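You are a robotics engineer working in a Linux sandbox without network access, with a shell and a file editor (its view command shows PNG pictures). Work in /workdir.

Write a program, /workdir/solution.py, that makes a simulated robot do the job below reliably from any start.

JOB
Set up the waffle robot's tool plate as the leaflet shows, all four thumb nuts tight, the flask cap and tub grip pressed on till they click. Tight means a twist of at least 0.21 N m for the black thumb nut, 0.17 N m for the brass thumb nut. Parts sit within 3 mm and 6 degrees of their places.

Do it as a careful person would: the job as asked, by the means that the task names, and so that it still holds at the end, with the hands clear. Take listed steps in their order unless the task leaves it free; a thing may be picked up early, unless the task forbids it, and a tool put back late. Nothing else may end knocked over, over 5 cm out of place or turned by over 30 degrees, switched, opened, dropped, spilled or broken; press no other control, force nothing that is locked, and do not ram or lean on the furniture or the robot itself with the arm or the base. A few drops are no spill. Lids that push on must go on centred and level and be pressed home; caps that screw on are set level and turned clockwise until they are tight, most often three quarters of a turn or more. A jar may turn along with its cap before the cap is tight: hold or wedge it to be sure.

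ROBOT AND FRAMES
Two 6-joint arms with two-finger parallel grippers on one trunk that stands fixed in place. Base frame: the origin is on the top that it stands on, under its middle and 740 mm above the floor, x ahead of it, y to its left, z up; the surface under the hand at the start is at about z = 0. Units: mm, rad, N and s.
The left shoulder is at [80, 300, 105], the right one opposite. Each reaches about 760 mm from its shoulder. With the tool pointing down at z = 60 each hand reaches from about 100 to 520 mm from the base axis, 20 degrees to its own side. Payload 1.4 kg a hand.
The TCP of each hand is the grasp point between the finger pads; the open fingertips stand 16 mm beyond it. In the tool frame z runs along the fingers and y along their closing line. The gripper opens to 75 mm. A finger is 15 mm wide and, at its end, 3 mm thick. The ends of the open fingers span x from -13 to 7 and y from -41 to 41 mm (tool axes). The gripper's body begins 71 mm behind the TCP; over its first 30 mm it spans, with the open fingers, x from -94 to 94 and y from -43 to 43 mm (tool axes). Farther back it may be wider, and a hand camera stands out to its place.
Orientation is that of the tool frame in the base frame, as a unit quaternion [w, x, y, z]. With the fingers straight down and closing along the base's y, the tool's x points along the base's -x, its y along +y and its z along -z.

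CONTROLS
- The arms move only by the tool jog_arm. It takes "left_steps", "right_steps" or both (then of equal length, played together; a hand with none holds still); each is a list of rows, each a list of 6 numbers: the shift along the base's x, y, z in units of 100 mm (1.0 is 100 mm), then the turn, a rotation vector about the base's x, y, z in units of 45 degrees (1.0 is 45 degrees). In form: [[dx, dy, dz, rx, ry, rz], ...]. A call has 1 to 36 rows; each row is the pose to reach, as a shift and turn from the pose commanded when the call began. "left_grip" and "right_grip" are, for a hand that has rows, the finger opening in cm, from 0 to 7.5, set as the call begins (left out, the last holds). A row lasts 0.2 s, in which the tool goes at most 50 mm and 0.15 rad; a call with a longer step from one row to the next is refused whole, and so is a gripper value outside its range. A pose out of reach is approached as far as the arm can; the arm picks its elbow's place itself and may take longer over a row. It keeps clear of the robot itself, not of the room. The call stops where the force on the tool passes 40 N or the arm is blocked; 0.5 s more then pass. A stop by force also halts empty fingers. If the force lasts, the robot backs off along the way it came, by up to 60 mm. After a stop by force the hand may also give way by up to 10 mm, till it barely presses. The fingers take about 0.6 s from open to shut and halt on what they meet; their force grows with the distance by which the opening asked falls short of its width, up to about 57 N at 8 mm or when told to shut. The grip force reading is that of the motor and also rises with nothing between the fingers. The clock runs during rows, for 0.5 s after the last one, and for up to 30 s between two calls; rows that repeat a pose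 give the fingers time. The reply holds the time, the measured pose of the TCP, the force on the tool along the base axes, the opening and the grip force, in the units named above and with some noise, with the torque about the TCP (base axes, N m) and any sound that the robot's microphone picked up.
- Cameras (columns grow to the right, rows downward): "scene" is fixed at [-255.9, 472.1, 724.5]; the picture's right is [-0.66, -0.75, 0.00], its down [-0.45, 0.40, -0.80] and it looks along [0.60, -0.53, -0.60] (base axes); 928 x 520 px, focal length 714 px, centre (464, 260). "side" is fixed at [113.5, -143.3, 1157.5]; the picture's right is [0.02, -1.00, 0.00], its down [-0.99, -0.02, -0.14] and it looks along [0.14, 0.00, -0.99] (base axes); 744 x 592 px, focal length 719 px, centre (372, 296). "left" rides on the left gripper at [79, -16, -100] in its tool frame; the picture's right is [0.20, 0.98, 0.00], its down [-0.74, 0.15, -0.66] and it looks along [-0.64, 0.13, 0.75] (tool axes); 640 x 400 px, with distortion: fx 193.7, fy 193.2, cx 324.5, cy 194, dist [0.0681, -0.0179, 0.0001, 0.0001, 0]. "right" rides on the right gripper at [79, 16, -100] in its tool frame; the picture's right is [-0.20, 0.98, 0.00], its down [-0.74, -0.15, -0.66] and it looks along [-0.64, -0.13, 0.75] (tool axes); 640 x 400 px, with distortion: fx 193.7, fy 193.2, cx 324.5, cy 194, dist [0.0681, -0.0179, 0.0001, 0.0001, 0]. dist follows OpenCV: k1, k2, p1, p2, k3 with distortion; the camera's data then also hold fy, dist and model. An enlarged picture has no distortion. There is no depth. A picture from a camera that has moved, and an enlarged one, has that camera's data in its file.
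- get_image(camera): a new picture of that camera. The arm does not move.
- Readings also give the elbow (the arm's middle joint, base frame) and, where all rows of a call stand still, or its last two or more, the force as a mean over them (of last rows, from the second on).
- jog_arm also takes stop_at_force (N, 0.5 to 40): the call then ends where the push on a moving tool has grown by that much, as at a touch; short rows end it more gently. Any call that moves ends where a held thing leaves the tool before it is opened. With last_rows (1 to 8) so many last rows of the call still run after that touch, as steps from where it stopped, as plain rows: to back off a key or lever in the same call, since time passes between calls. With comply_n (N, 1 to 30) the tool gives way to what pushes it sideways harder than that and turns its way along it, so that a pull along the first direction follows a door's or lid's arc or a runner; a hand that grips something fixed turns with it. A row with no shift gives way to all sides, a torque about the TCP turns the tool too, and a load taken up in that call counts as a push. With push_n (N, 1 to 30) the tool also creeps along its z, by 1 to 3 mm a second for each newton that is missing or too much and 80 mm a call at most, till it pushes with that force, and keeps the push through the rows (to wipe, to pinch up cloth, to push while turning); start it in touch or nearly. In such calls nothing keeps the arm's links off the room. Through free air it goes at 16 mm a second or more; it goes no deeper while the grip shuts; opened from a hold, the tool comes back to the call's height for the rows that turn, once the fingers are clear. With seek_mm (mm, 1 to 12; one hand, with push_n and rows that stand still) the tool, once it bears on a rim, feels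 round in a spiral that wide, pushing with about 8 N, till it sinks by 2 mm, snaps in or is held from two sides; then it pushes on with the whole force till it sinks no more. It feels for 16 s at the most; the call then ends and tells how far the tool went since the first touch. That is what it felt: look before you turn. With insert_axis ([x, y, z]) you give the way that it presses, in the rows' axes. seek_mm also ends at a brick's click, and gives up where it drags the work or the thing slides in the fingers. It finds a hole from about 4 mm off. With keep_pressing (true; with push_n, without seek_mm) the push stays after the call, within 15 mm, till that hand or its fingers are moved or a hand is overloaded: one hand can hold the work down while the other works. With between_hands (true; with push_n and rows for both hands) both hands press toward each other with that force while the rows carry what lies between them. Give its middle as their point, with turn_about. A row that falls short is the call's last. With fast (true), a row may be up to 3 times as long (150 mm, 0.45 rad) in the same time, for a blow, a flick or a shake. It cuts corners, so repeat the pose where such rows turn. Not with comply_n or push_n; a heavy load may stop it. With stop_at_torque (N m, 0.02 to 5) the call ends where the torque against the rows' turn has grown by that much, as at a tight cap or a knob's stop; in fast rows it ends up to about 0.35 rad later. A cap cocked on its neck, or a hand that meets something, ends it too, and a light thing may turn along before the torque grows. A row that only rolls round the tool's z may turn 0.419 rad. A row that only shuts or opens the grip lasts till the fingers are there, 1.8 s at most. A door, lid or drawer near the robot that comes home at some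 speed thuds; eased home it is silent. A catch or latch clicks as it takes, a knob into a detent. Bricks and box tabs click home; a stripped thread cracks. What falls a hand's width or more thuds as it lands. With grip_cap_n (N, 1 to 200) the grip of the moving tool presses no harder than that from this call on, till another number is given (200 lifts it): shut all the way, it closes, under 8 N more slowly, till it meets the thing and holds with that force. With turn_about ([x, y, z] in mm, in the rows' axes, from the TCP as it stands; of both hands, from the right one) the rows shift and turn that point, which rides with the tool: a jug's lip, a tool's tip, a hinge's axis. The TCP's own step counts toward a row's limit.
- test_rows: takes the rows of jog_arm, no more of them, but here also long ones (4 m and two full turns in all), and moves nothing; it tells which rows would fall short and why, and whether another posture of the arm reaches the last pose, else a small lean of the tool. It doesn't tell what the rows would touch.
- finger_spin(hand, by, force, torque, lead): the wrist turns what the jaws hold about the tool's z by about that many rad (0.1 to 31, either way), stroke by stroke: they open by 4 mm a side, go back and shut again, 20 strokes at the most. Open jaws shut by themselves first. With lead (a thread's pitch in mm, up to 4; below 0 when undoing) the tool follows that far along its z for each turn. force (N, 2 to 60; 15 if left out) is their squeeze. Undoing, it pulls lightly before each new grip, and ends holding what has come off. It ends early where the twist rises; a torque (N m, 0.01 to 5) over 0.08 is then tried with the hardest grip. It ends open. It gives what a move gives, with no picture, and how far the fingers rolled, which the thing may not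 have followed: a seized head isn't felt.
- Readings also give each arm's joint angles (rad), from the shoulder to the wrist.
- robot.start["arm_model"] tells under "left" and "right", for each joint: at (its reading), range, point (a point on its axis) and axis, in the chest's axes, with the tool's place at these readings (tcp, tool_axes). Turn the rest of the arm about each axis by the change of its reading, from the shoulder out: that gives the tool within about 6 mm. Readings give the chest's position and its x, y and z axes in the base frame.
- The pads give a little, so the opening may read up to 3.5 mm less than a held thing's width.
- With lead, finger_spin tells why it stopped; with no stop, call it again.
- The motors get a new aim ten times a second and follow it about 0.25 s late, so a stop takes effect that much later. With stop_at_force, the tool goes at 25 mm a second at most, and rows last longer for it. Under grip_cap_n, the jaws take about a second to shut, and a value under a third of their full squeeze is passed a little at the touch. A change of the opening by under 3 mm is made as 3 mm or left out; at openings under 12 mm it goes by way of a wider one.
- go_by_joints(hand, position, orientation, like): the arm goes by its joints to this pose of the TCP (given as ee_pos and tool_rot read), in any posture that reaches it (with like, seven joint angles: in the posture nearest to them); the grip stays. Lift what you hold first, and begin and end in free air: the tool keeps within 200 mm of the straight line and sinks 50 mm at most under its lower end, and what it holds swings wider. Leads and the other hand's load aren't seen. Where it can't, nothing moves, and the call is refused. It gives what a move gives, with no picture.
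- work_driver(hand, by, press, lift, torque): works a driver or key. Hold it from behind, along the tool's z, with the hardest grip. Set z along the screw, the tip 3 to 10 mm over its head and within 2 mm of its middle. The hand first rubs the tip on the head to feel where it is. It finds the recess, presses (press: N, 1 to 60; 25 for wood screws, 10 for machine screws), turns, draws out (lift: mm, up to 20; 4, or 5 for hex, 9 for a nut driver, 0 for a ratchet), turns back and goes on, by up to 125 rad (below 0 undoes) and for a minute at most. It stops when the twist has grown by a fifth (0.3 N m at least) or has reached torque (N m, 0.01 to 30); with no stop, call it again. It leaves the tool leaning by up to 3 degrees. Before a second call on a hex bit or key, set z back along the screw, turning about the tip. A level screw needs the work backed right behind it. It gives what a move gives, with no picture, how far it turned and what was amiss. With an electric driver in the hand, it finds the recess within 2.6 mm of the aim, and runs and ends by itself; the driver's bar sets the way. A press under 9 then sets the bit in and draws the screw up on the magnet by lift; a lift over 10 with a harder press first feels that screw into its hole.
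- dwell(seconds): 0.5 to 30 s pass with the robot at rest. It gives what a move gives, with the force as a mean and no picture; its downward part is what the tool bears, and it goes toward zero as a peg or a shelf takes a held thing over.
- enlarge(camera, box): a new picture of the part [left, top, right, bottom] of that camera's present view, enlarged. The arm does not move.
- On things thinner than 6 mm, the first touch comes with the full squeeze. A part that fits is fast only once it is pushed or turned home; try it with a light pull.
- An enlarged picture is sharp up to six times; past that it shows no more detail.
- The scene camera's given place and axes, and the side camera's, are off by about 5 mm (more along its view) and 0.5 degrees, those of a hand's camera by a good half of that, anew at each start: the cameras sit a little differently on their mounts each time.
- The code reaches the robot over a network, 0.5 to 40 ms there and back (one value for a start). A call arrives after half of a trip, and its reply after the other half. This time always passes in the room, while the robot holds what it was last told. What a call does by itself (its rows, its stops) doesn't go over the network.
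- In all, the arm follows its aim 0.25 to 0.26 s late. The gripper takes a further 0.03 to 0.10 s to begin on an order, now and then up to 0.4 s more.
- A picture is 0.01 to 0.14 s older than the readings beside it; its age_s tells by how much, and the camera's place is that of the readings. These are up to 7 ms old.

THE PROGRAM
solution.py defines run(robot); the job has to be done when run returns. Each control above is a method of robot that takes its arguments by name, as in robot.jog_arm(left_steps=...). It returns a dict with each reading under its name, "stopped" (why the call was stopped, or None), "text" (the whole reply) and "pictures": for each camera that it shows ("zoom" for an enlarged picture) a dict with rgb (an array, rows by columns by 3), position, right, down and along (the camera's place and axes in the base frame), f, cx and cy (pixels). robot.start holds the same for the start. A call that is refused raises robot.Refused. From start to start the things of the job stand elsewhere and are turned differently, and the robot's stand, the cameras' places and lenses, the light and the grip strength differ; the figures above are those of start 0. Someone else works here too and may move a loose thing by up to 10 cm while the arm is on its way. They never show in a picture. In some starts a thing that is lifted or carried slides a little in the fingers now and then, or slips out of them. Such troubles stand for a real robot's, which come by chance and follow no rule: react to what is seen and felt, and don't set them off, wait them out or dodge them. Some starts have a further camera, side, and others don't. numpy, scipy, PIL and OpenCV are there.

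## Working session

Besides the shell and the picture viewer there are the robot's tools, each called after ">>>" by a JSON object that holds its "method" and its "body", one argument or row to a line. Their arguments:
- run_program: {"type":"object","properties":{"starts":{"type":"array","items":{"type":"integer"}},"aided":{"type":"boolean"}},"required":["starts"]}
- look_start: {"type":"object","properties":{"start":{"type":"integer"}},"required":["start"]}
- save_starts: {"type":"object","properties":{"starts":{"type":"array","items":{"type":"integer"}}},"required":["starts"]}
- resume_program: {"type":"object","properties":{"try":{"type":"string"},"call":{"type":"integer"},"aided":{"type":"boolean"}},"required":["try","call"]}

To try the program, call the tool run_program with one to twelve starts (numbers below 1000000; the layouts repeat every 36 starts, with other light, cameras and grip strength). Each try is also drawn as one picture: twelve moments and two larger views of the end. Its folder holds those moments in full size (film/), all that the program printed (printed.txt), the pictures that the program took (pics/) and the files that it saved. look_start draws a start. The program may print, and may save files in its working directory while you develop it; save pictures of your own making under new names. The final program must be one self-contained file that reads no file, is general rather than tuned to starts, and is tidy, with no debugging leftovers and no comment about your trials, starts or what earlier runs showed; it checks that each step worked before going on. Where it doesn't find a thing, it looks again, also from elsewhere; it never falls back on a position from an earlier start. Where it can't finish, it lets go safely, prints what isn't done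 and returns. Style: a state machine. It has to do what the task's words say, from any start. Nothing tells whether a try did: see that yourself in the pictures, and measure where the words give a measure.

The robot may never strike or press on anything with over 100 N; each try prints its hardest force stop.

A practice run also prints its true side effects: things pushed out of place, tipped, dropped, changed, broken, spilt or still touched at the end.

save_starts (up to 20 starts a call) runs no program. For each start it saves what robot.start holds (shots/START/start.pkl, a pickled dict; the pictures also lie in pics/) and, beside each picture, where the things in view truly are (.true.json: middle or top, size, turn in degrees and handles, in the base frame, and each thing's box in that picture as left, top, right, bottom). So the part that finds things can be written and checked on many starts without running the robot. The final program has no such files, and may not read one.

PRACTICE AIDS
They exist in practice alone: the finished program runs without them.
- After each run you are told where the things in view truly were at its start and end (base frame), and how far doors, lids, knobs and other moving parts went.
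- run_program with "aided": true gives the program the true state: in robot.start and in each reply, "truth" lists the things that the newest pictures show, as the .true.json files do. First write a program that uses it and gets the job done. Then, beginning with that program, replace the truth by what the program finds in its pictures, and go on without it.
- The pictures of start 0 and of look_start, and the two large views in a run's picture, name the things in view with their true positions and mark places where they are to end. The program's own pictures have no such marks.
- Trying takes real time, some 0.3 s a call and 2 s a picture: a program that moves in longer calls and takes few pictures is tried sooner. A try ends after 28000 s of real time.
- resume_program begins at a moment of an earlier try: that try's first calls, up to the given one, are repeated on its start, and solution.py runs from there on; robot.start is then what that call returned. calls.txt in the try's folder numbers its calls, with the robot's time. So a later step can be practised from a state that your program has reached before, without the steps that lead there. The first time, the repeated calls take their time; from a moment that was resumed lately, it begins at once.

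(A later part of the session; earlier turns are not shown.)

>>> {"method": "run_program", "body": {
  "starts": [5]
}}

```text
start 5: the program ran to its end; ended at 326 s after 174 calls; force stops 1, the hardest at 41 N; side effects: plate nut is still touched; picture: runs/009_start5/film.png
truly, at the start (base frame, mm): fork dock middle [268.0, 108.0, 6.0], turned 99.0 degrees; flask holder middle [420.0, 73.0, 18.0], turned -60.0 degrees; tub cradle middle [207.0, -397.0, 8.0], turned -89.0 degrees; fork body middle [242.0, 208.0, 23.0], turned -24.0 degrees; fork skewer middle [517.0, 196.0, 6.0], turned -74.0 degrees; fork skewer middle [219.0, 302.0, 6.0], turned 54.0 degrees; fork clamp middle [453.0, 309.0, 8.0], turned 15.0 degrees; small flask middle [592.0, -467.0, 46.0], turned -80.0 degrees; small batter tub middle [197.0, -511.0, 23.0], turned -101.0 degrees; corded pull block middle [389.0, -394.0, 16.0], turned 131.0 degrees; oil brush middle [473.0, -555.0, 36.0], turned -79.0 degrees; black thumb nut middle [483.0, -177.0, 8.0], turned -155.0 degrees; black thumb nut middle [192.0, -55.0, 8.0], turned 79.0 degrees; black thumb nut middle [516.0, -56.0, 8.0], turned -64.0 degrees; brass thumb nut middle [466.0, -291.0, 8.0], turned -12.0 degrees; flask cap middle [138.0, -138.0, 9.0], turned 47.0 degrees
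truly, at the end (base frame, mm): fork dock middle [277.0, -25.0, 18.0], turned -90.0 degrees; flask holder middle [278.0, -115.0, 30.0], turned -90.0 degrees; tub cradle middle [314.0, -200.0, 20.0], turned -90.0 degrees; fork body middle [242.0, 208.0, 23.0], turned -24.0 degrees; fork skewer middle [517.0, 196.0, 6.0], turned -74.0 degrees; fork skewer middle [219.0, 302.0, 6.0], turned 54.0 degrees; fork clamp middle [453.0, 309.0, 8.0], turned 15.0 degrees; small flask middle [592.0, -467.0, 46.0], turned -80.0 degrees; small batter tub middle [197.0, -511.0, 23.0], turned -101.0 degrees; corded pull block middle [389.0, -394.0, 16.0], turned 131.0 degrees; oil brush middle [473.0, -555.0, 36.0], turned -79.0 degrees; black thumb nut middle [483.0, -177.0, 8.0], turned -155.0 degrees; black thumb nut middle [237.0, -200.0, 37.0], turned -151.0 degrees; black thumb nut middle [516.0, -56.0, 8.0], turned -64.0 degrees; brass thumb nut middle [466.0, -291.0, 8.0], turned -12.0 degrees; flask cap middle [138.0, -138.0, 9.0], turned 47.0 degrees
Not done: black nut of the tub cradle, black nut of the flask holder, black nut of the fork dock, fork body, left skewer, right skewer, fork clamp, brass nut, batter tub, flask, tub grip, flask cap, oil brush, pull block
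real 365 s calls 174
```

```bash
cd /workdir; cut -c1-230 runs/009_start5/log.txt | sed -n '1,200p' | grep -v "^$" | awk 'NR<75 || /NUT|nut/ || NR>135' | head -150
```

```text
[0|0s] SURVEY 
[1|5s]     jog_ar l 36 [-182.2 237.1 173.0]  -> [218.8 535.0 292.9] F [1 0 -1] M [0.05 0.04 -0.04] gap 75.0 0.2  
[2|7s]     jog_ar l 3 [-21.3 3.2 11.0]  -> [195.8 538.9 304.6] F [0 -0 1] M [0.02 -0.01 0.02] gap 75.0 0.1  
[3|12s]     jog_ar r 36 [-190.2 -239.1 167.9]  -> [207.9 -538.1 299.7] F [-1 2 -4] M [-0.09 0.00 -0.05] gap 75.0 0.0  
[4|13s]     jog_ar r 2 [-10.4 -0.1 4.2]  -> [197.1 -537.8 304.1] F [0 -1 0] M [-0.04 -0.01 -0.05] gap 75.0 0.1  
[11|20s]   view 1 scene 
[18|33s]   view 2 side plate 0.95 holder 1.00 cradle 0.98 pull 0.89 stand 1.00 flask 0.73 skewer 0.94 tub 0.91 grip 0.81 nut 0.94 brush 0.96 nut 0.91 brass 0.98 cap 0.87
[19|49s]     jog_ar l 36 [151.7 -354.2 -34.5]  -> [347.6 183.8 268.9] F [2 1 3] M [0.04 0.03 -0.03] gap 75.0 0.1  
[20|51s]     jog_ar l 11 [-48.0 -103.9 -5.2]  -> [300.3 80.6 264.6] F [-2 0 -2] M [0.02 -0.03 0.02] gap 75.0 0.1  
[25|54s]   view 3 left dock 0.94 holder 0.90 plate 0.85 skewer 0.79 clamp 0.95 grip 0.93 nut 0.96 nut 0.94 nut 0.91 body 0.96
[26|62s]     jog_ar l 36 [129.0 222.1 -4.9]  -> [428.3 299.7 259.8] F [-4 1 -4] M [-0.05 -0.01 0.05] gap 75.0 0.1  
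[27|63s]     jog_ar l 1 [1.0 3.0 -0.1]  -> [428.9 302.7 259.1] F [-2 0 -3] M [-0.04 0.00 0.05] gap 75.0 0.1  
[32|66s]   view 4 left holder 0.97 body 0.97 skewer 0.84 skewer 0.96 clamp 0.88
[33|71s]     jog_ar l 26 [-149.4 237.5 4.6]  -> [278.3 542.8 265.4] F [3 1 3] M [-0.01 -0.01 0.04] gap 75.0 0.0  
[38|74s]   view 5 left clamp 0.97 body 0.96 skewer 0.95
[39|80s]     jog_ar l 36 [-80.3 -4.5 36.4]  -> [200.0 538.0 300.9] F [-1 -0 -3] M [0.07 0.04 -0.03] gap 75.0 0.1  
[40|81s]     jog_ar l 2 [-2.5 0.2 3.0]  -> [196.8 537.9 302.7] F [2 1 4] M [-0.02 0.07 -0.03] gap 75.0 0.2  
[41|86s]     jog_ar r 36 [150.1 353.4 -34.1]  -> [346.9 -185.5 268.8] F [4 1 4] M [-0.10 -0.01 0.03] gap 75.0 0.1  
[42|88s]     jog_ar r 11 [-47.3 105.6 -5.1]  -> [298.5 -78.2 264.2] F [-1 -0 -2] M [-0.04 -0.02 0.03] gap 75.0 0.1  
[47|92s]   view 6 right holder 0.98 plate 0.93 dock 0.95 skewer 0.91 nut 0.94 grip 0.93 cap 0.96 brass 0.87 nut 0.85 nut 0.92
[48|98s]     jog_ar r 36 [130.8 -224.5 -4.5]  -> [428.9 -302.5 259.2] F [5 3 3] M [-0.06 0.07 -0.09] gap 75.0 0.0  
[49|99s]     jog_ar r 1 [0.4 -0.2 0.5]  -> [429.6 -302.2 258.4] F [4 2 2] M [0.01 0.06 -0.06] gap 75.0 0.0  
[54|102s]   view 7 right plate 0.81 cradle 0.97 pull 0.93 stand 0.99 grip 0.68 nut 0.93 nut 0.94 cap 0.84 brass 0.86 flask 0.76
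[55|109s]     jog_ar r 26 [-150.1 -238.0 5.3]  -> [280.0 -540.8 265.5] F [3 -1 3] M [-0.01 0.00 -0.04] gap 75.0 0.0  
[60|112s]   view 8 right cradle 0.96 stand 0.98 tub 0.68 pull 0.78 brush 0.88 plate 0.90 flask 0.69
[60|113s] CHOOSE tub cradle try 0 missing []
[60|114s] APPROACH cradle right w58 tilt 0 skew 0 at [234 -397 -0] -> final
[61|118s]     jog_ar r 26 [-90.8 147.6 -217.1]  -> [189.0 -393.2 48.0] F [-0 1 1] M [-0.03 0.10 0.05] gap 75.0 0.0  
[62|119s]     jog_ar r 2 [0.0 0.0 0.0] {'right_grip': np.float64(7.2)} -> [189.2 -392.9 48.0] F [-2 1 -1] M [0.00 0.02 0.04] gap 72.0 0.0  
[63|120s]   view 9 right tub 0.62 plate 0.86 cradle 0.86
[64|121s]     jog_ar r 5 [0.6 -1.2 -18.0]  -> [189.0 -393.4 31.4] F [0 0 1] M [0.02 0.06 0.05] gap 72.0 0.0  
[65|121s]   view 10 right cradle 0.82 tub 0.53 plate 0.85
[65|122s] GRASP 
[66|122s]     jog_ar r 3 [-0.0 -1.6 -7.5]  -> [189.2 -394.4 23.5] F [1 -0 1] M [0.03 0.05 0.06] gap 72.0 0.0  
[67|123s]     jog_ar r 2 [-0.2 -0.6 0.3]  -> [189.3 -394.7 23.8] F [-2 1 0] M [-0.01 0.03 0.06] gap 72.0 0.1  
[68|124s]     jog_ar r 2 [-0.3 -0.3 -4.0]  -> [189.4 -396.9 20.0] F [2 0 1] M [0.02 0.04 -0.02] gap 72.0 0.2  
[69|125s]     jog_ar r 2 [0.0 0.0 0.0] {'grip_cap_n': 200.0, 'right_grip': 0.0} -> [189.7 -396.6 20.2] F [2 0 -0] M [0.01 -0.10 -0.02] gap 57.3 55.7  
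[70|126s]     jog_ar r 3 [0.7 -1.5 8.4]  -> [190.8 -397.5 26.9] F [1 1 -4] M [-0.01 0.01 0.02] gap 57.3 56.1  
[71|127s]   view 11 right tub 0.63 plate 0.88 cradle 0.84
[71|127s]       held err [-106.5 -200.1 -5.3][-0.2 -0.4 1.3] slide [0.6 0.3 0.8][-0.2 0.3 -0.6]
[71|127s] CARRY 
[72|134s]     jog_ar r 30 [108.3 194.5 39.4]  -> [297.6 -202.7 68.4] F [0 -0 1] M [0.03 0.05 0.09] gap 57.3 55.9  
[73|135s]   view 12 right plate 0.88 pull 0.79 grip 0.67 stand 1.00 brush 0.97 cradle 0.82
[73|135s]       held err [-0.8 0.4 36.5][0.7 -0.2 0.2] slide [0.6 0.4 0.9][-0.6 0.4 -0.6]
[73|135s] INSERT 
[74|137s]     jog_ar r 3 [0.9 -0.3 -12.2]  -> [299.6 -202.8 56.1] F [0 -1 1] M [0.04 0.11 0.02] gap 57.3 56.0  
[75|138s]     jog_ar r 2 [-1.2 -0.2 0.1]  -> [297.4 -203.3 54.8] F [1 -0 -1] M [0.04 0.01 0.04] gap 57.3 55.9  
[76|139s]     jog_ar r 2 [1.0 0.3 1.4]  -> [299.1 -203.2 56.0] F [0 1 0] M [-0.01 0.05 0.06] gap 57.3 55.9  
[77|140s]     jog_ar r 2 [-0.7 0.2 0.2]  -> [298.9 -203.5 56.2] F [4 0 -1] M [0.00 0.01 -0.02] gap 57.3 55.6  
[78|140s]   view 13 right pull 0.84 plate 0.86 grip 0.69 stand 1.00 brush 1.00 cradle 0.80
[78|141s]       held err [0.4 0.2 24.3][-0.1 -0.1 0.2] slide [0.7 0.5 0.9][-0.8 0.4 -0.6]
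[79|142s]     jog_ar r 2 [-0.6 -0.2 0.3]  -> [298.9 -203.5 56.2] F [3 0 -1] M [-0.01 0.01 0.03] gap 57.3 55.8  
[80|143s]     jog_ar r 2 [-0.6 -0.1 0.3]  -> [298.2 -203.9 56.4] F [4 2 -0] M [0.03 -0.05 0.04] gap 57.3 56.4  
[81|143s]   view 14 right pull 0.81 plate 0.85 grip 0.67 stand 1.00 brush 1.00 cradle 0.82
[81|144s]       held err [-0.1 -0.0 24.4][-0.0 -0.1 0.2] slide [0.7 0.5 0.9][-0.8 0.4 -0.6]
[82|145s]     jog_ar r 4 [0.1 0.1 -5.4]  -> [297.4 -203.9 52.7] F [0 -0 1] M [-0.03 0.09 0.03] gap 57.3 56.1  
[83|147s]     jog_ar r 6 [-0.0 0.0 -7.0]  -> [297.4 -203.5 45.3] F [1 -0 1] M [0.02 0.04 0.05] gap 57.3 56.2  
[84|149s]     jog_ar r 6 [-0.0 0.1 -7.0]  -> [297.9 -203.8 39.0] F [-0 0 2] M [-0.02 0.08 -0.03] gap 57.3 55.9  
[85|151s]     jog_ar r 6 [-0.0 0.1 -6.5]  -> [297.7 -203.2 32.6] F [0 -1 1] M [0.00 0.09 0.06] gap 57.3 56.0  
[85|151s] RELEASE [-0.6 0.5 0.6][0.1 0.0 0.1]
[86|151s]     jog_ar r 2 [0.0 0.0 0.0] {'right_grip': np.float64(6.3)} -> [297.6 -203.4 32.3] F [1 -1 1] M [0.00 0.05 0.06] gap 63.3 0.0  
[86|151s] WITHDRAW 
[87|153s]     jog_ar r 8 [0.6 0.5 29.1]  -> [298.8 -202.9 60.1] F [-1 -0 -2] M [0.03 -0.06 0.04] gap 63.3 0.0  
[88|154s]   view 15 right plate 0.81 pull 0.81 nut 0.60 grip 0.91 cradle 0.87
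[88|154s]       final err [-0.2 0.3 -0.5][0.4 -0.0 0.2]
[88|154s] CHOOSE flask holder try 0 missing []
[88|154s] APPROACH holder left w30 tilt 0 skew 0 at [443 87 -0] -> final
[89|158s]     jog_ar r 36 [-40.1 -305.3 203.4]  -> [259.2 -509.7 264.0] F [2 2 -2] M [-0.05 -0.02 -0.07] gap 63.3 0.0  
[90|160s]     jog_ar r 8 [-61.7 -28.5 39.9]  -> [197.3 -538.0 303.5] F [1 -1 -2] M [0.00 0.00 -0.03] gap 63.3 0.1  
[91|165s]     jog_ar l 36 [241.8 -239.2 -142.4]  -> [436.6 299.2 162.5] F [-1 -1 0] M [0.00 0.06 0.03] gap 75.0 0.1  
[92|168s]     jog_ar l 20 [-44.6 -245.1 -98.9]  -> [393.8 54.9 62.3] F [-5 3 -2] M [-0.01 -0.02 0.01] gap 75.0 0.1  
[93|169s]     jog_ar l 2 [0.0 0.0 0.0] {'left_grip': np.float64(4.4)} -> [394.1 55.2 62.1] F [0 -2 1] M [0.01 -0.01 0.01] gap 44.1 0.1  
[94|170s]   view 16 left dock 0.98 plate 0.88 grip 0.91 holder 0.97
[95|171s]     jog_ar l 7 [-2.7 -2.6 -30.7]  -> [391.8 50.9 32.9] F [0 -0 1] M [0.02 0.07 0.03] gap 44.1 0.1  
[104|183s]   view 19 left plate 0.95 cradle 0.98 nut 0.91 cap 0.90 holder 0.98
[109|187s]   view 20 left cradle 0.98 plate 0.96 nut 0.84 holder 0.98
[114|193s]   view 21 left cradle 0.97 plate 0.96 nut 0.86 holder 0.98
[121|204s]   view 22 left cradle 0.98 plate 0.97 nut 0.78 holder 0.97
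[140|258s]     jog_ar l 2 [2.6 0.4 2.0]  -> [243.2 -34.4 62.0] F [-1 1 -1] M [-0.02 0.05 0.00] gap 29.1 55.4  
[141|259s]     jog_ar l 2 [0.0 1.2 0.1]  -> [242.6 -32.7 62.4] F [0 -2 -1] M [-0.01 0.06 -0.02] gap 29.1 55.9  
[142|260s]     jog_ar l 2 [0.6 -0.5 -0.3]  -> [244.1 -33.5 63.2] F [-2 4 -1] M [-0.04 0.00 -0.01] gap 29.1 56.2  
[143|261s]   view 27 left holder 0.95 plate 0.94 cradle 0.99 dock 0.86
[143|261s]       held err [-0.5 -0.9 25.7][-0.2 -0.1 0.0] slide [-0.7 -0.2 1.5][-0.1 -0.3 -0.3]
[144|263s]     jog_ar l 2 [0.4 1.1 -1.0]  -> [243.7 -32.7 61.9] F [1 -2 0] M [-0.05 0.09 -0.02] gap 29.1 55.8  
[145|265s]     jog_ar l 2 [0.8 0.3 0.3]  -> [244.3 -32.2 61.7] F [-1 1 -0] M [0.00 0.05 -0.01] gap 29.1 56.1  
[146|266s]   view 28 left holder 0.95 plate 0.94 cradle 0.99 dock 0.85
[146|266s]       held err [-0.1 0.4 23.9][-0.0 -0.1 0.1] slide [-0.7 -0.2 1.6][-0.1 -0.3 -0.3]
[147|268s]     jog_ar l 4 [0.1 -0.4 -5.0]  -> [245.0 -31.7 59.1] F [-0 0 1] M [0.01 0.06 0.01] gap 28.8 56.3  
[148|270s]     jog_ar l 6 [-0.2 -0.2 -7.0]  -> [244.7 -32.2 51.2] F [-0 0 0] M [0.01 0.02 -0.02] gap 28.8 56.0  
[149|272s]     jog_ar l 6 [-0.1 -0.1 -7.0]  -> [244.3 -32.7 44.0] F [-1 0 2] M [0.06 0.09 0.02] gap 28.8 55.7  
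[150|273s]     jog_ar l 5 [-0.1 -0.1 -6.5]  -> [244.2 -32.9 37.6] F [-0 0 2] M [0.03 0.14 0.00] gap 28.8 56.4  
[150|273s] RELEASE [0.1 -0.0 -0.2][-0.1 0.1 -0.0]
[151|274s]     jog_ar l 2 [0.0 0.0 0.0] {'left_grip': np.float64(3.5)} -> [244.4 -32.7 36.6] F [-2 4 0] M [0.02 0.06 -0.05] gap 34.8 0.1  
[151|274s] WITHDRAW 
[152|275s]     jog_ar l 8 [-0.6 0.3 27.7]  -> [244.0 -32.9 62.6] F [0 -0 -2] M [-0.08 0.06 -0.01] gap 34.8 0.1  
[153|276s]   view 29 left holder 0.95 plate 0.89 dock 0.85
[153|276s]       final err [0.2 0.2 -0.5][-0.2 0.2 0.0]
[153|276s] CHOOSE black nut of the tub cradle try 0 missing []
[153|277s] APPROACH nut right w28 tilt 0 skew 0 at [191 -55 0] -> final
[154|282s]     jog_ar l 36 [155.3 363.3 134.8]  -> [402.0 331.1 197.0] F [3 -0 1] M [0.00 -0.01 -0.03] gap 34.8 0.1  
[155|287s]     jog_ar l 33 [-204.5 207.1 106.9]  -> [196.7 538.2 307.0] F [1 2 2] M [0.02 0.01 -0.03] gap 34.8 0.2  
[156|295s]     jog_ar r 36 [160.5 240.7 -130.5]  -> [356.3 -296.5 172.7] F [-3 -1 -2] M [0.00 -0.03 -0.09] gap 63.3 0.1  
[157|302s]     jog_ar r 35 [-156.7 233.7 -122.6]  -> [199.3 -62.1 51.0] F [1 -0 2] M [-0.06 0.02 -0.02] gap 63.3 0.0  
[158|303s]     jog_ar r 2 [0.0 0.0 0.0] {'right_grip': np.float64(4.2)} -> [199.6 -62.4 50.5] F [-1 -0 0] M [-0.02 -0.01 -0.03] gap 42.3 0.0  
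[159|304s]   view 30 right nut 0.73
[160|305s]     jog_ar r 5 [-0.4 -0.3 -20.0]  -> [199.3 -63.3 31.1] F [0 -0 1] M [-0.03 0.04 -0.03] gap 42.3 0.0  
[161|306s]   view 31 right nut 0.84
[161|306s] GRASP 
[162|307s]     jog_ar r 2 [-0.5 0.8 -6.2]  -> [198.8 -62.4 23.6] F [-1 -3 0] M [-0.02 0.04 0.02] gap 42.3 0.0  
[163|308s]     jog_ar r 2 [-0.1 -0.0 -2.7]  -> [198.2 -62.1 22.2] F [0 -0 2] M [-0.01 0.06 0.06] gap 42.3 0.2  
[164|310s]     jog_ar r 2 [0.0 0.0 0.0] {'grip_cap_n': 200.0, 'right_grip': 0.0} -> [199.1 -62.3 21.7] F [-1 -3 1] M [0.00 0.03 0.00] gap 26.1 55.7  
[165|311s]     jog_ar r 3 [0.4 -0.0 8.8]  -> [198.5 -61.7 29.8] F [0 -0 -3] M [0.05 0.00 0.03] gap 26.1 56.2  
[166|312s]   view 32 right nut 0.85
[166|312s]       held err [-45.6 145.9 -14.1][-0.1 0.2 120.3] slide [-0.6 -0.2 0.6][0.0 -0.1 -0.0]
[166|312s] CARRY 
[167|322s]     jog_ar r 27 [40.2 -143.2 37.3]  -> [239.2 -205.9 69.0] F [2 0 1] M [-0.01 0.01 0.05] gap 26.1 55.7  
[168|323s]   view 33 right cradle 0.92 plate 0.73 holder 0.94 nut 0.77
[168|323s]       held err [1.0 -0.6 26.5][-0.2 -0.5 0.4] slide [-0.6 -0.3 0.6][0.1 -0.1 -0.0]
[168|323s] INSERT 
[169|325s]     jog_ar r 4 [-1.1 0.8 -12.0]  -> [238.6 -205.3 56.7] F [-0 -0 2] M [-0.05 0.00 0.04] gap 26.1 55.6  
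[170|326s]     jog_ar r 2 [-0.5 0.2 0.3]  -> [238.3 -205.0 56.8] F [0 -0 2] M [0.00 0.02 0.05] gap 26.1 56.0  
[171|327s]   view 34 right cradle 0.90 nut 0.81
[171|327s]       held err [0.0 0.1 14.2][-0.2 -0.2 -0.0] slide [-0.6 -0.3 0.5][0.2 -0.1 -0.0]
[172|330s]     jog_ar r 5 [-0.1 0.1 -6.3]  -> [238.0 -204.9 51.0] F [1 0 1] M [-0.01 0.04 0.01] gap 26.1 56.0  
[172|330s] TIGHTEN [-0.1 0.0 8.5][-0.1 -0.0 -0.3]
[173|362s]     finger r   {'by': 31, 'force': 20, 'torque': 0.27, 'lead': 1.25} -> [235.4 -210.8 46.2] F [1 3 1] M [-0.11 -0.02 0.03] gap 26.4 15.8 the arm has no room for the strokes fingers rolled: 1.972 | strokes: 5 | stopped: 
[173|362s] WITHDRAW 
[174|365s]     jog_ar r 8 [0.4 -0.4 30.0]  -> [235.6 -210.8 47.1] F [2 2 -2] M [-0.09 -0.42 0.03] gap 26.1 53.7 stopped in row 4 (right hand): the force on the tool passed its limit at 41 N (the readings are from after the stop); 
[174|365s] !! Blocked
[174|365s] GIVE_UP 
```

```bash
cd /workdir; ls; wc -l src/*.py dev/*.py; cat dev/cfg.json; cat solution.py
```

```text
dev
pics
runs
shots
solution.py
src
start0
tmp
    92 src/a_geometry.py
    82 src/b_kinematics.py
   350 src/c_shapes.py
   276 src/d_views.py
   131 src/e_parts.py
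   292 src/f_world.py
   243 src/g_finder.py
   269 src/h_planner.py
   164 src/i_rig.py
   245 src/j_job.py
    34 dev/arm0.py
    35 dev/cal0.py
    44 dev/data.py
    29 dev/fing0.py
    43 dev/fing1.py
    61 dev/fit0.py
    22 dev/fit1.py
    45 dev/hand0.py
    98 dev/hooks.py
    60 dev/kin.py
    68 dev/mod0.py
    26 dev/rect.py
   159 dev/vis.py
  2868 total
{"keep":1}
import sys
sys.path.insert(0,'/workdir/dev')
from hooks import run
```

```bash
cd /workdir; cat src/i_rig.py src/j_job.py
```

```text
from h_planner import *

# --------------------------------------------------------------------------------------- rig

ROW_UNITS = np.repeat([100.0, np.pi / 4], 3)
PARK = (-60, -8, -18, -8, 0, 0)


class Slipped(Exception):
    """The load has left the fingers."""


class Blocked(Exception):
    """A move through what should be free air was stopped."""


def posture(hand, degrees):
    """Joint readings from those of the right arm, in degrees."""
    return np.array(degrees) * DEG * (1 if hand == 'right' else np.array([-1, 1, 1, 1, -1, -1]))


def distorted(picture, rays):
    """The pixels of a camera at which rays (x / z and y / z) arrive."""
    k1, k2 = picture.get('dist', (0, 0))[:2]
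    square = np.minimum((rays ** 2).sum(-1, keepdims=True), 3.5)
    return rays * (1 + k1 * square + k2 * square ** 2) * picture['f'] + (picture['cx'], picture['cy'])


class Rig:
    """The robot's arms and cameras, kept in step with the world."""

    def __init__(self, robot):
        self.robot, self.reply, self.lenses = robot, robot.start, robot.start['pictures']
        self.fixed_cameras = [camera for camera in self.lenses if camera not in SIDES]
        self.command = {hand: read_pose(robot.start, hand) for hand in SIDES}
        self.lag = {hand: np.zeros(6) for hand in SIDES}  # from the reading to the command
        self.camera_shifts = {hand: [] for hand in SIDES}
        self.world = World(self.fixed_cameras,
                           {hand: solve_joints(hand, self.command[hand])[0] for hand in SIDES})
        self.fingers_seen, self.parked, self.clicks = set(), set(), 0

    def gap(self, hand):
        return self.reply[hand + '_finger_gap']

    def reading(self, hand):
        return tool_pose(hand, self.world.joints[hand])

    def load(self, hand):
        return next((body for body in self.world.found() if body.hand == hand), None)

    def note(self, reply):
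        """Takes in the readings and sounds of a reply."""
        self.reply = reply
        self.clicks += 'click' in reply['text']
        for hand in SIDES:
            self.world.follow(hand, solve_joints(hand, read_pose(reply, hand))[0])

    def resume(self, hand):
        """Starts commanding anew from where the hand has got to."""
        self.command[hand] = nudged(self.reading(hand), self.lag[hand])

    def play(self, hand, poses, touching=False, **options):
        """Plays rows that lead the tool's reading through poses. Tells whether all were played."""
        self.parked.discard(hand)
        for first in range(0, len(poses), 36):
            commands = [nudged(pose, self.lag[hand]) for pose in poses[first:first + 36]]
            options[hand + '_steps'] = [(twist_between(self.command[hand], each) / ROW_UNITS).tolist()
                                        for each in commands]
            self.note(self.robot.jog_arm(**options))
            self.command[hand] = commands[-1]
            if self.reply['stopped']:
                self.resume(hand)
            elif not touching:
                self.lag[hand] = twist_between(self.reading(hand), commands[-1])
            load = self.load(hand)
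            if load and self.gap(hand) < load.width - 6:
                raise Slipped
            if self.reply['stopped']:
                if not touching:
                    raise Blocked
                return False
        return True

    def follow(self, hand, way, stride, **options):
        """Goes through a list of joint readings in rows of at most so many mm."""
        poses, last = [self.reading(hand)], self.world.joints[hand]
        for joints in way:
            twist = twist_between(poses[-1], tool_pose(hand, joints))
            count = int(max(norm(twist[:3]) / stride, norm(twist[3:]) / min(0.11, stride / 120))) + 1
            poses += [tool_pose(hand, each) for each in np.linspace(last, joints, count + 1)[1:]]
            last = joints
        return self.play(hand, poses[1:] + poses[-1:], **options)

    def glide(self, hand, pose, stride=6, **options):
        """Takes the tool a short way to a true pose."""
        return self.follow(hand, [self.world.readings_for(hand, pose)], stride, **options)

    def settle(self, hand, pose, within=0.3):
        """Glides to a true pose and works off what the joints' friction leaves."""
        for _ in range(4):
            self.glide(hand, pose)
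            error = twist_between(self.world.tool(hand), pose)
            if norm(error[:2]) < within and abs(error[2]) < 3 * within and norm(error[3:]) < 1.5 * within * DEG:
                break

    def swing(self, hand, joints):
        """Takes an arm over everything to new joint readings, with the other arm out of the way."""
        for other in SIDES:
            if other != hand:
                self.park(other)
        self.follow(hand, plan_way(self.world, hand, joints, self.gap(hand)), 26)

    def travel(self, hand, pose, above):
        self.swing(hand, raised(self.world, hand, pose[None], [above])[1][0, 0])

    def park(self, hand):
        if hand not in self.parked:
            self.follow(hand, plan_way(self.world, hand, posture(hand, PARK), self.gap(hand)), 30)
            self.parked.add(hand)

    def open(self, hand, opening, **options):
        options[hand + '_grip'] = opening / 10
        self.play(hand, [nudged(self.command[hand], -self.lag[hand])] * 2, touching=True, **options)

    def shut(self, hand, force):
        self.open(hand, 0.0, grip_cap_n=force)

    def look(self, camera, points, focal=0.0):
        """A view of some points: one enlarged picture, or several for at least this focal length."""
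        lens, world = self.lenses[camera], self.world
        size = np.array(lens['rgb'].shape[1::-1])
        pose = world.tool(camera) @ world.mount(camera) if camera in SIDES else picture_pose(lens)
        local = apply(inv(pose), points)
        rays = local[local[:, 2] > 25, :2] / local[local[:, 2] > 25, 2:]
        rays = rays[(abs(distorted(lens, rays) - size / 2) < size / 2).all(1)]
        if not len(rays):
            return None
        low, high = rays.min(0), rays.max(0)
        span = size / (focal or min(6 * lens['f'], *(size / (high - low + 1e-3))))
        counts = np.ceil((high - low) / span * 1.03 if focal else np.ones(2)).astype(int)
        whole = self.robot.get_image(camera=camera)['pictures'][camera] if counts.max() > 1 else None
        tiles = []
        for place in grid(*[np.linspace(0, 1, count) if count > 1 else [0.5] for count in counts]):
            start = low + (high - low - span) * place
            if ((rays >= start) & (rays <= start + span)).all(1).any():
                pixels = np.clip(distorted(lens, start + span * grid((0, 1), (0, 1))), 0, size)
                box = [*pixels.min(0).tolist(), *pixels.max(0).tolist()]
                tiles.append(self.robot.enlarge(camera=camera, box=box)['pictures']['zoom'])
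        return self._view(camera, stitch(whole, tiles) if whole else tiles[0])

    def _view(self, camera, picture):
        view, world = View(camera, picture), self.world
        if camera in SIDES:
            tool, shifts = view.given @ inv(camera_mount(camera)), self.camera_shifts[camera]
            shifts.append(read_pose(self.reply, camera)[:3, 3] - tool[:3, 3])
            view.joints = solve_joints(camera, shift(*np.median(shifts, 0)) @ tool)[0]
            world.follow(camera, view.joints)
            if camera not in self.fingers_seen and self.gap(camera) > OPEN - 1 and world.observe_fingers(view):
                self.fingers_seen.add(camera)
            back, half = inv(world.mount(camera)), self.gap(camera) / 2
            view.screens = [(PALM, back), *[(FINGERS[side], back @ shift(y=side * half)) for side in FINGERS]]
        world.aim(view)
        block_robot(view, {hand: world.links(hand) for hand in SIDES})
        return view
from i_rig import *

# --------------------------------------------------------------------------------------- job

# Postures (of the right arm, in degrees) from which the hand's camera looks down on the table.
LOOKOUTS = ((25, 0, -10, -6, 20, -90), (15, 10, -20, -6, -20, 90), (-30, 0, -10, -6, -20, 90),
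            (5, -14, 0, -6, 0, 0))
MORE_LOOKOUTS = ((55, 10, -20, -6, 0, 0), (-20, 15, -25, -6, 0, 0), (-65, 0, -10, -6, 0, 0),
                 (50, 0, -10, -6, -20, 90), (-60, 0, -10, -6, 20, -90), (20, 20, -30, -6, 0, 0))
TABLE_POINTS = AREA[20:-10:10, 35:-35:10].reshape(-1, 3) + 10 * Z


def corners_of(shape, pose, margin):
    points = apply(pose, np.vstack(shape.solids))
    return (points[:, None] + margin * np.r_[np.eye(3), -np.eye(3)]).reshape(-1, 3)


class Job:
    """The state machine. Each state is a method that returns the next one."""

    def __init__(self, robot):
        self.rig = Rig(robot)
        self.world = self.rig.world
        self.steps = list(leaflet_steps())
        self.grasps = {kind: Grasps(kind) for kind in KINDS.values() if kind.pinches}
        self.body = self.move = None
        self.tries = 0

    def run(self):
        state = self.survey
        while state:
            try:
                state = state()
            except Slipped:
                state = self.lose_load
            except Blocked:
                state = self.give_up

    # -- what the states share

    @property
    def step(self):
        return self.steps[0]

    @property
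    def hand(self):
        return self.move.hand

    @property
    def base(self):
        return self.world.named(self.step.base)[0]

    def goal(self):
        return self.base.local @ shift(*self.step.seat)

    def target(self):
        """Where the present move is to leave the part."""
        return self.goal() @ self.move.target if self.move.final else self.move.target

    def grasp_pose(self):
        pose, move = self.body.local, self.move
        return skewed(pose @ move.grasp, pose @ move.centre[:, None], move.skew)

    def placing_pose(self, height):
        """The tool's pose with the part so high over its target."""
        return shift(z=height) @ self.target() @ inv(self.body.local)

    def look_round(self, camera, bar):
        if camera in SIDES:
            eye = (self.world.tool(camera) @ self.world.mount(camera))[:3, 3]
            points, focal = TABLE_POINTS[norm((TABLE_POINTS - eye)[:, :2]) < 480], 500
            local = apply(inv(self.world.tool(camera) @ self.world.mount(camera)), points)
            points = points[local[:, 1] < 0.4 * local[:, 2]]
        else:
            points, focal = TABLE_POINTS, 1.25 * norm(self.rig.lenses[camera]['position'] - 330 * X)
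        view = self.rig.look(camera, points, focal)
        if view:
            scan(self.world, view, bar)

    def inspect(self, *more):
        """Takes a close picture of the part. Tells whether it is there."""
        shape = self.body.kind.shape
        points = [corners_of(shape, pose, 14) for pose in (self.world.pose(self.body), *more)]
        view = self.rig.look(self.hand, np.vstack(points))
        return bool(view) and self.world.observe(view).get(self.body, 0) >= self.body.kind.support

    # -- the states

    def survey(self):
        rig, world = self.rig, self.world
        for hand in SIDES:
            rig.park(hand)
        for camera in rig.fixed_cameras:
            self.look_round(camera, 1.4)
        for lookouts, bar in ((LOOKOUTS, 1.4), (MORE_LOOKOUTS, 1.3)):
            for hand in SIDES:
                for count, lookout in enumerate(lookouts):
                    if world.missing() or lookouts is LOOKOUTS and count < 3:
                        rig.swing(hand, posture(hand, lookout))
                        self.look_round(hand, bar)
        return self.choose

    def choose(self):
        if not self.steps:
            return self.finish
        self.tries += 1
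        if self.tries > 8:
            return self.give_up
        bodies = [body for body in self.world.named(self.step.part) if body.local is not None and not body.fitted]
        if not bodies:
            return self.give_up
        for self.body in sorted(bodies, key=lambda body: (body is not self.body, norm((body.local - self.goal())[:2, 3]))):
            self.move = plan_move(self.world, self.body, self.step, self.goal(), self.grasps[self.body.kind])
            if self.move:
                self.body.local = self.body.local @ self.move.twin
                return self.approach
        return self.give_up

    def approach(self):
        rig, hand, body = self.rig, self.hand, self.body
        top = apply(body.local, np.vstack(body.kind.shape.solids))[:, 2].max()
        above = np.clip(top + 25 - self.grasp_pose()[2, 3], 30, 60)
        rig.travel(hand, self.grasp_pose(), above)
        rig.open(hand, approach_opening(self.move.width, self.move.skew))
        self.world.loosen(body, spread(0.3, 0, 0, 0.5) * body.kind.freedom)
        if not self.inspect():
            return self.give_up
        rig.glide(hand, shift(z=10) @ self.grasp_pose())
        if not self.inspect():
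            return self.give_up
        return self.grasp

    def grasp(self):
        rig, hand, body, move = self.rig, self.hand, self.body, self.move
        rig.settle(hand, shift(z=4) @ self.grasp_pose(), 0.6)
        rig.glide(hand, self.grasp_pose(), touching=True)
        rig.shut(hand, body.kind.squeeze)
        if not move.width - 4.5 < rig.gap(hand) < move.width + 2 + 30 * abs(move.skew):
            return self.give_up
        tool = self.world.tool(hand)
        pose, centre = body.local, (body.local @ move.centre)[:3]
        closing = (pose @ move.grasp)[:3, 1]
        squeezed = np.r_[tool[:3, 1] * ((tool[:3, 3] - centre) @ tool[:3, 1]), np.cross(closing, tool[:3, 1])]
        doubt = np.r_[0.4, 0.3, 0.3, np.array([0.6, 1, 0.6]) * DEG + abs(move.skew) / 2]
        self.world.take(body, hand, about(centre, squeezed) @ pose, doubt)
        body.width = move.width
        rig.glide(hand, shift(z=8) @ tool)
        self.inspect()
        return self.carry

    def carry(self):
        rig, hand = self.rig, self.hand
        travel = self.step.travel if self.move.final else 0
        rig.travel(hand, self.placing_pose(travel + 5), 8)
        self.world.loosen(self.body, spread(0.15, 0.15, 0.3, 0.3))
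        if not self.inspect(self.target()):
            return self.give_up
        return self.insert if self.move.final else self.set_down

    def set_down(self):
        self.rig.glide(self.hand, self.placing_pose(4))
        self.rig.glide(self.hand, self.placing_pose(-0.5), 2, touching=True)
        return self.release

    def insert(self):
        rig, hand, step = self.rig, self.hand, self.step
        for _ in range(3):
            rig.settle(hand, self.placing_pose(step.travel + 2.5))
            self.inspect(self.target())
            error = twist_between(self.world.pose(self.body), self.target())
            if norm(error[:2]) < 0.4 and norm(error[3:]) < 0.7 * DEG:
                break
        end = step.travel - 4 if step.lead else -1.5
        for height in np.r_[np.arange(step.travel - 3, end + 2, -7), end]:
            rig.glide(hand, self.placing_pose(height), 2, touching=True)
            if self.height() > height + 3 and height > end:
                break
        if step.lead:
            return self.tighten
        if step.clicks:
            return self.press
        if self.height() > 2:
            self.inspect(self.target())
            return self.give_up
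        return self.release

    def height(self):
        return (self.world.pose(self.body) - self.target())[2, 3]

    def press(self):
        rig, hand = self.rig, self.hand
        clicks = rig.clicks
        for _ in range(6):
            rig.play(hand, [shift(z=-z) @ nudged(rig.command[hand], -rig.lag[hand]) for z in (1, 2, 3)], touching=True)
            if rig.clicks > clicks:
                rig.glide(hand, self.placing_pose(self.height()), 3, touching=True)
                return self.release
        return self.give_up

    def tighten(self):
        rig, hand, step = self.rig, self.hand, self.step
        self.world.put(self.body, self.goal(), spread(0.2, 0.5, 0.3, 0), self.base)
        for _ in range(4):
            rig.note(rig.robot.finger_spin(hand=hand, by=31, force=20, torque=step.twist + 0.06, lead=step.lead))
            rig.resume(hand)
            if rig.reply['stopped']:
                break
        return self.withdraw

    def release(self):
        pose = self.world.pose(self.body)
        if self.move.final:
            self.world.put(self.body, self.target(), spread(0.5, 0.7, 0.5, 1), self.base)
        else:
            self.world.put(self.body, self.world.settled(self.body.kind, pose), spread(1.5, 0.1, 0.1, 2))
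        self.rig.open(self.hand, release_opening(self.move.width))
        return self.withdraw

    def withdraw(self):
        rig, hand, body = self.rig, self.hand, self.body
        rig.resume(hand)
        tool = self.world.tool(hand)
        rig.follow(hand, raised(self.world, hand, tool[None], [6, 14, 22, 30])[1][0], 6)
        if not self.inspect():
            return self.give_up
        if self.move.final:
            body.fitted = True
            body.local = body.local @ inv(self.move.target)
            self.steps.pop(0)
            self.tries = 0
        return self.choose

    def lose_load(self):
        return self.give_up

    def give_up(self):
        print('Not done:', ', '.join(step.label for step in self.steps))

    def finish(self):
        for hand in SIDES:
            self.rig.park(hand)


def run(robot):
    Job(robot).run()
```

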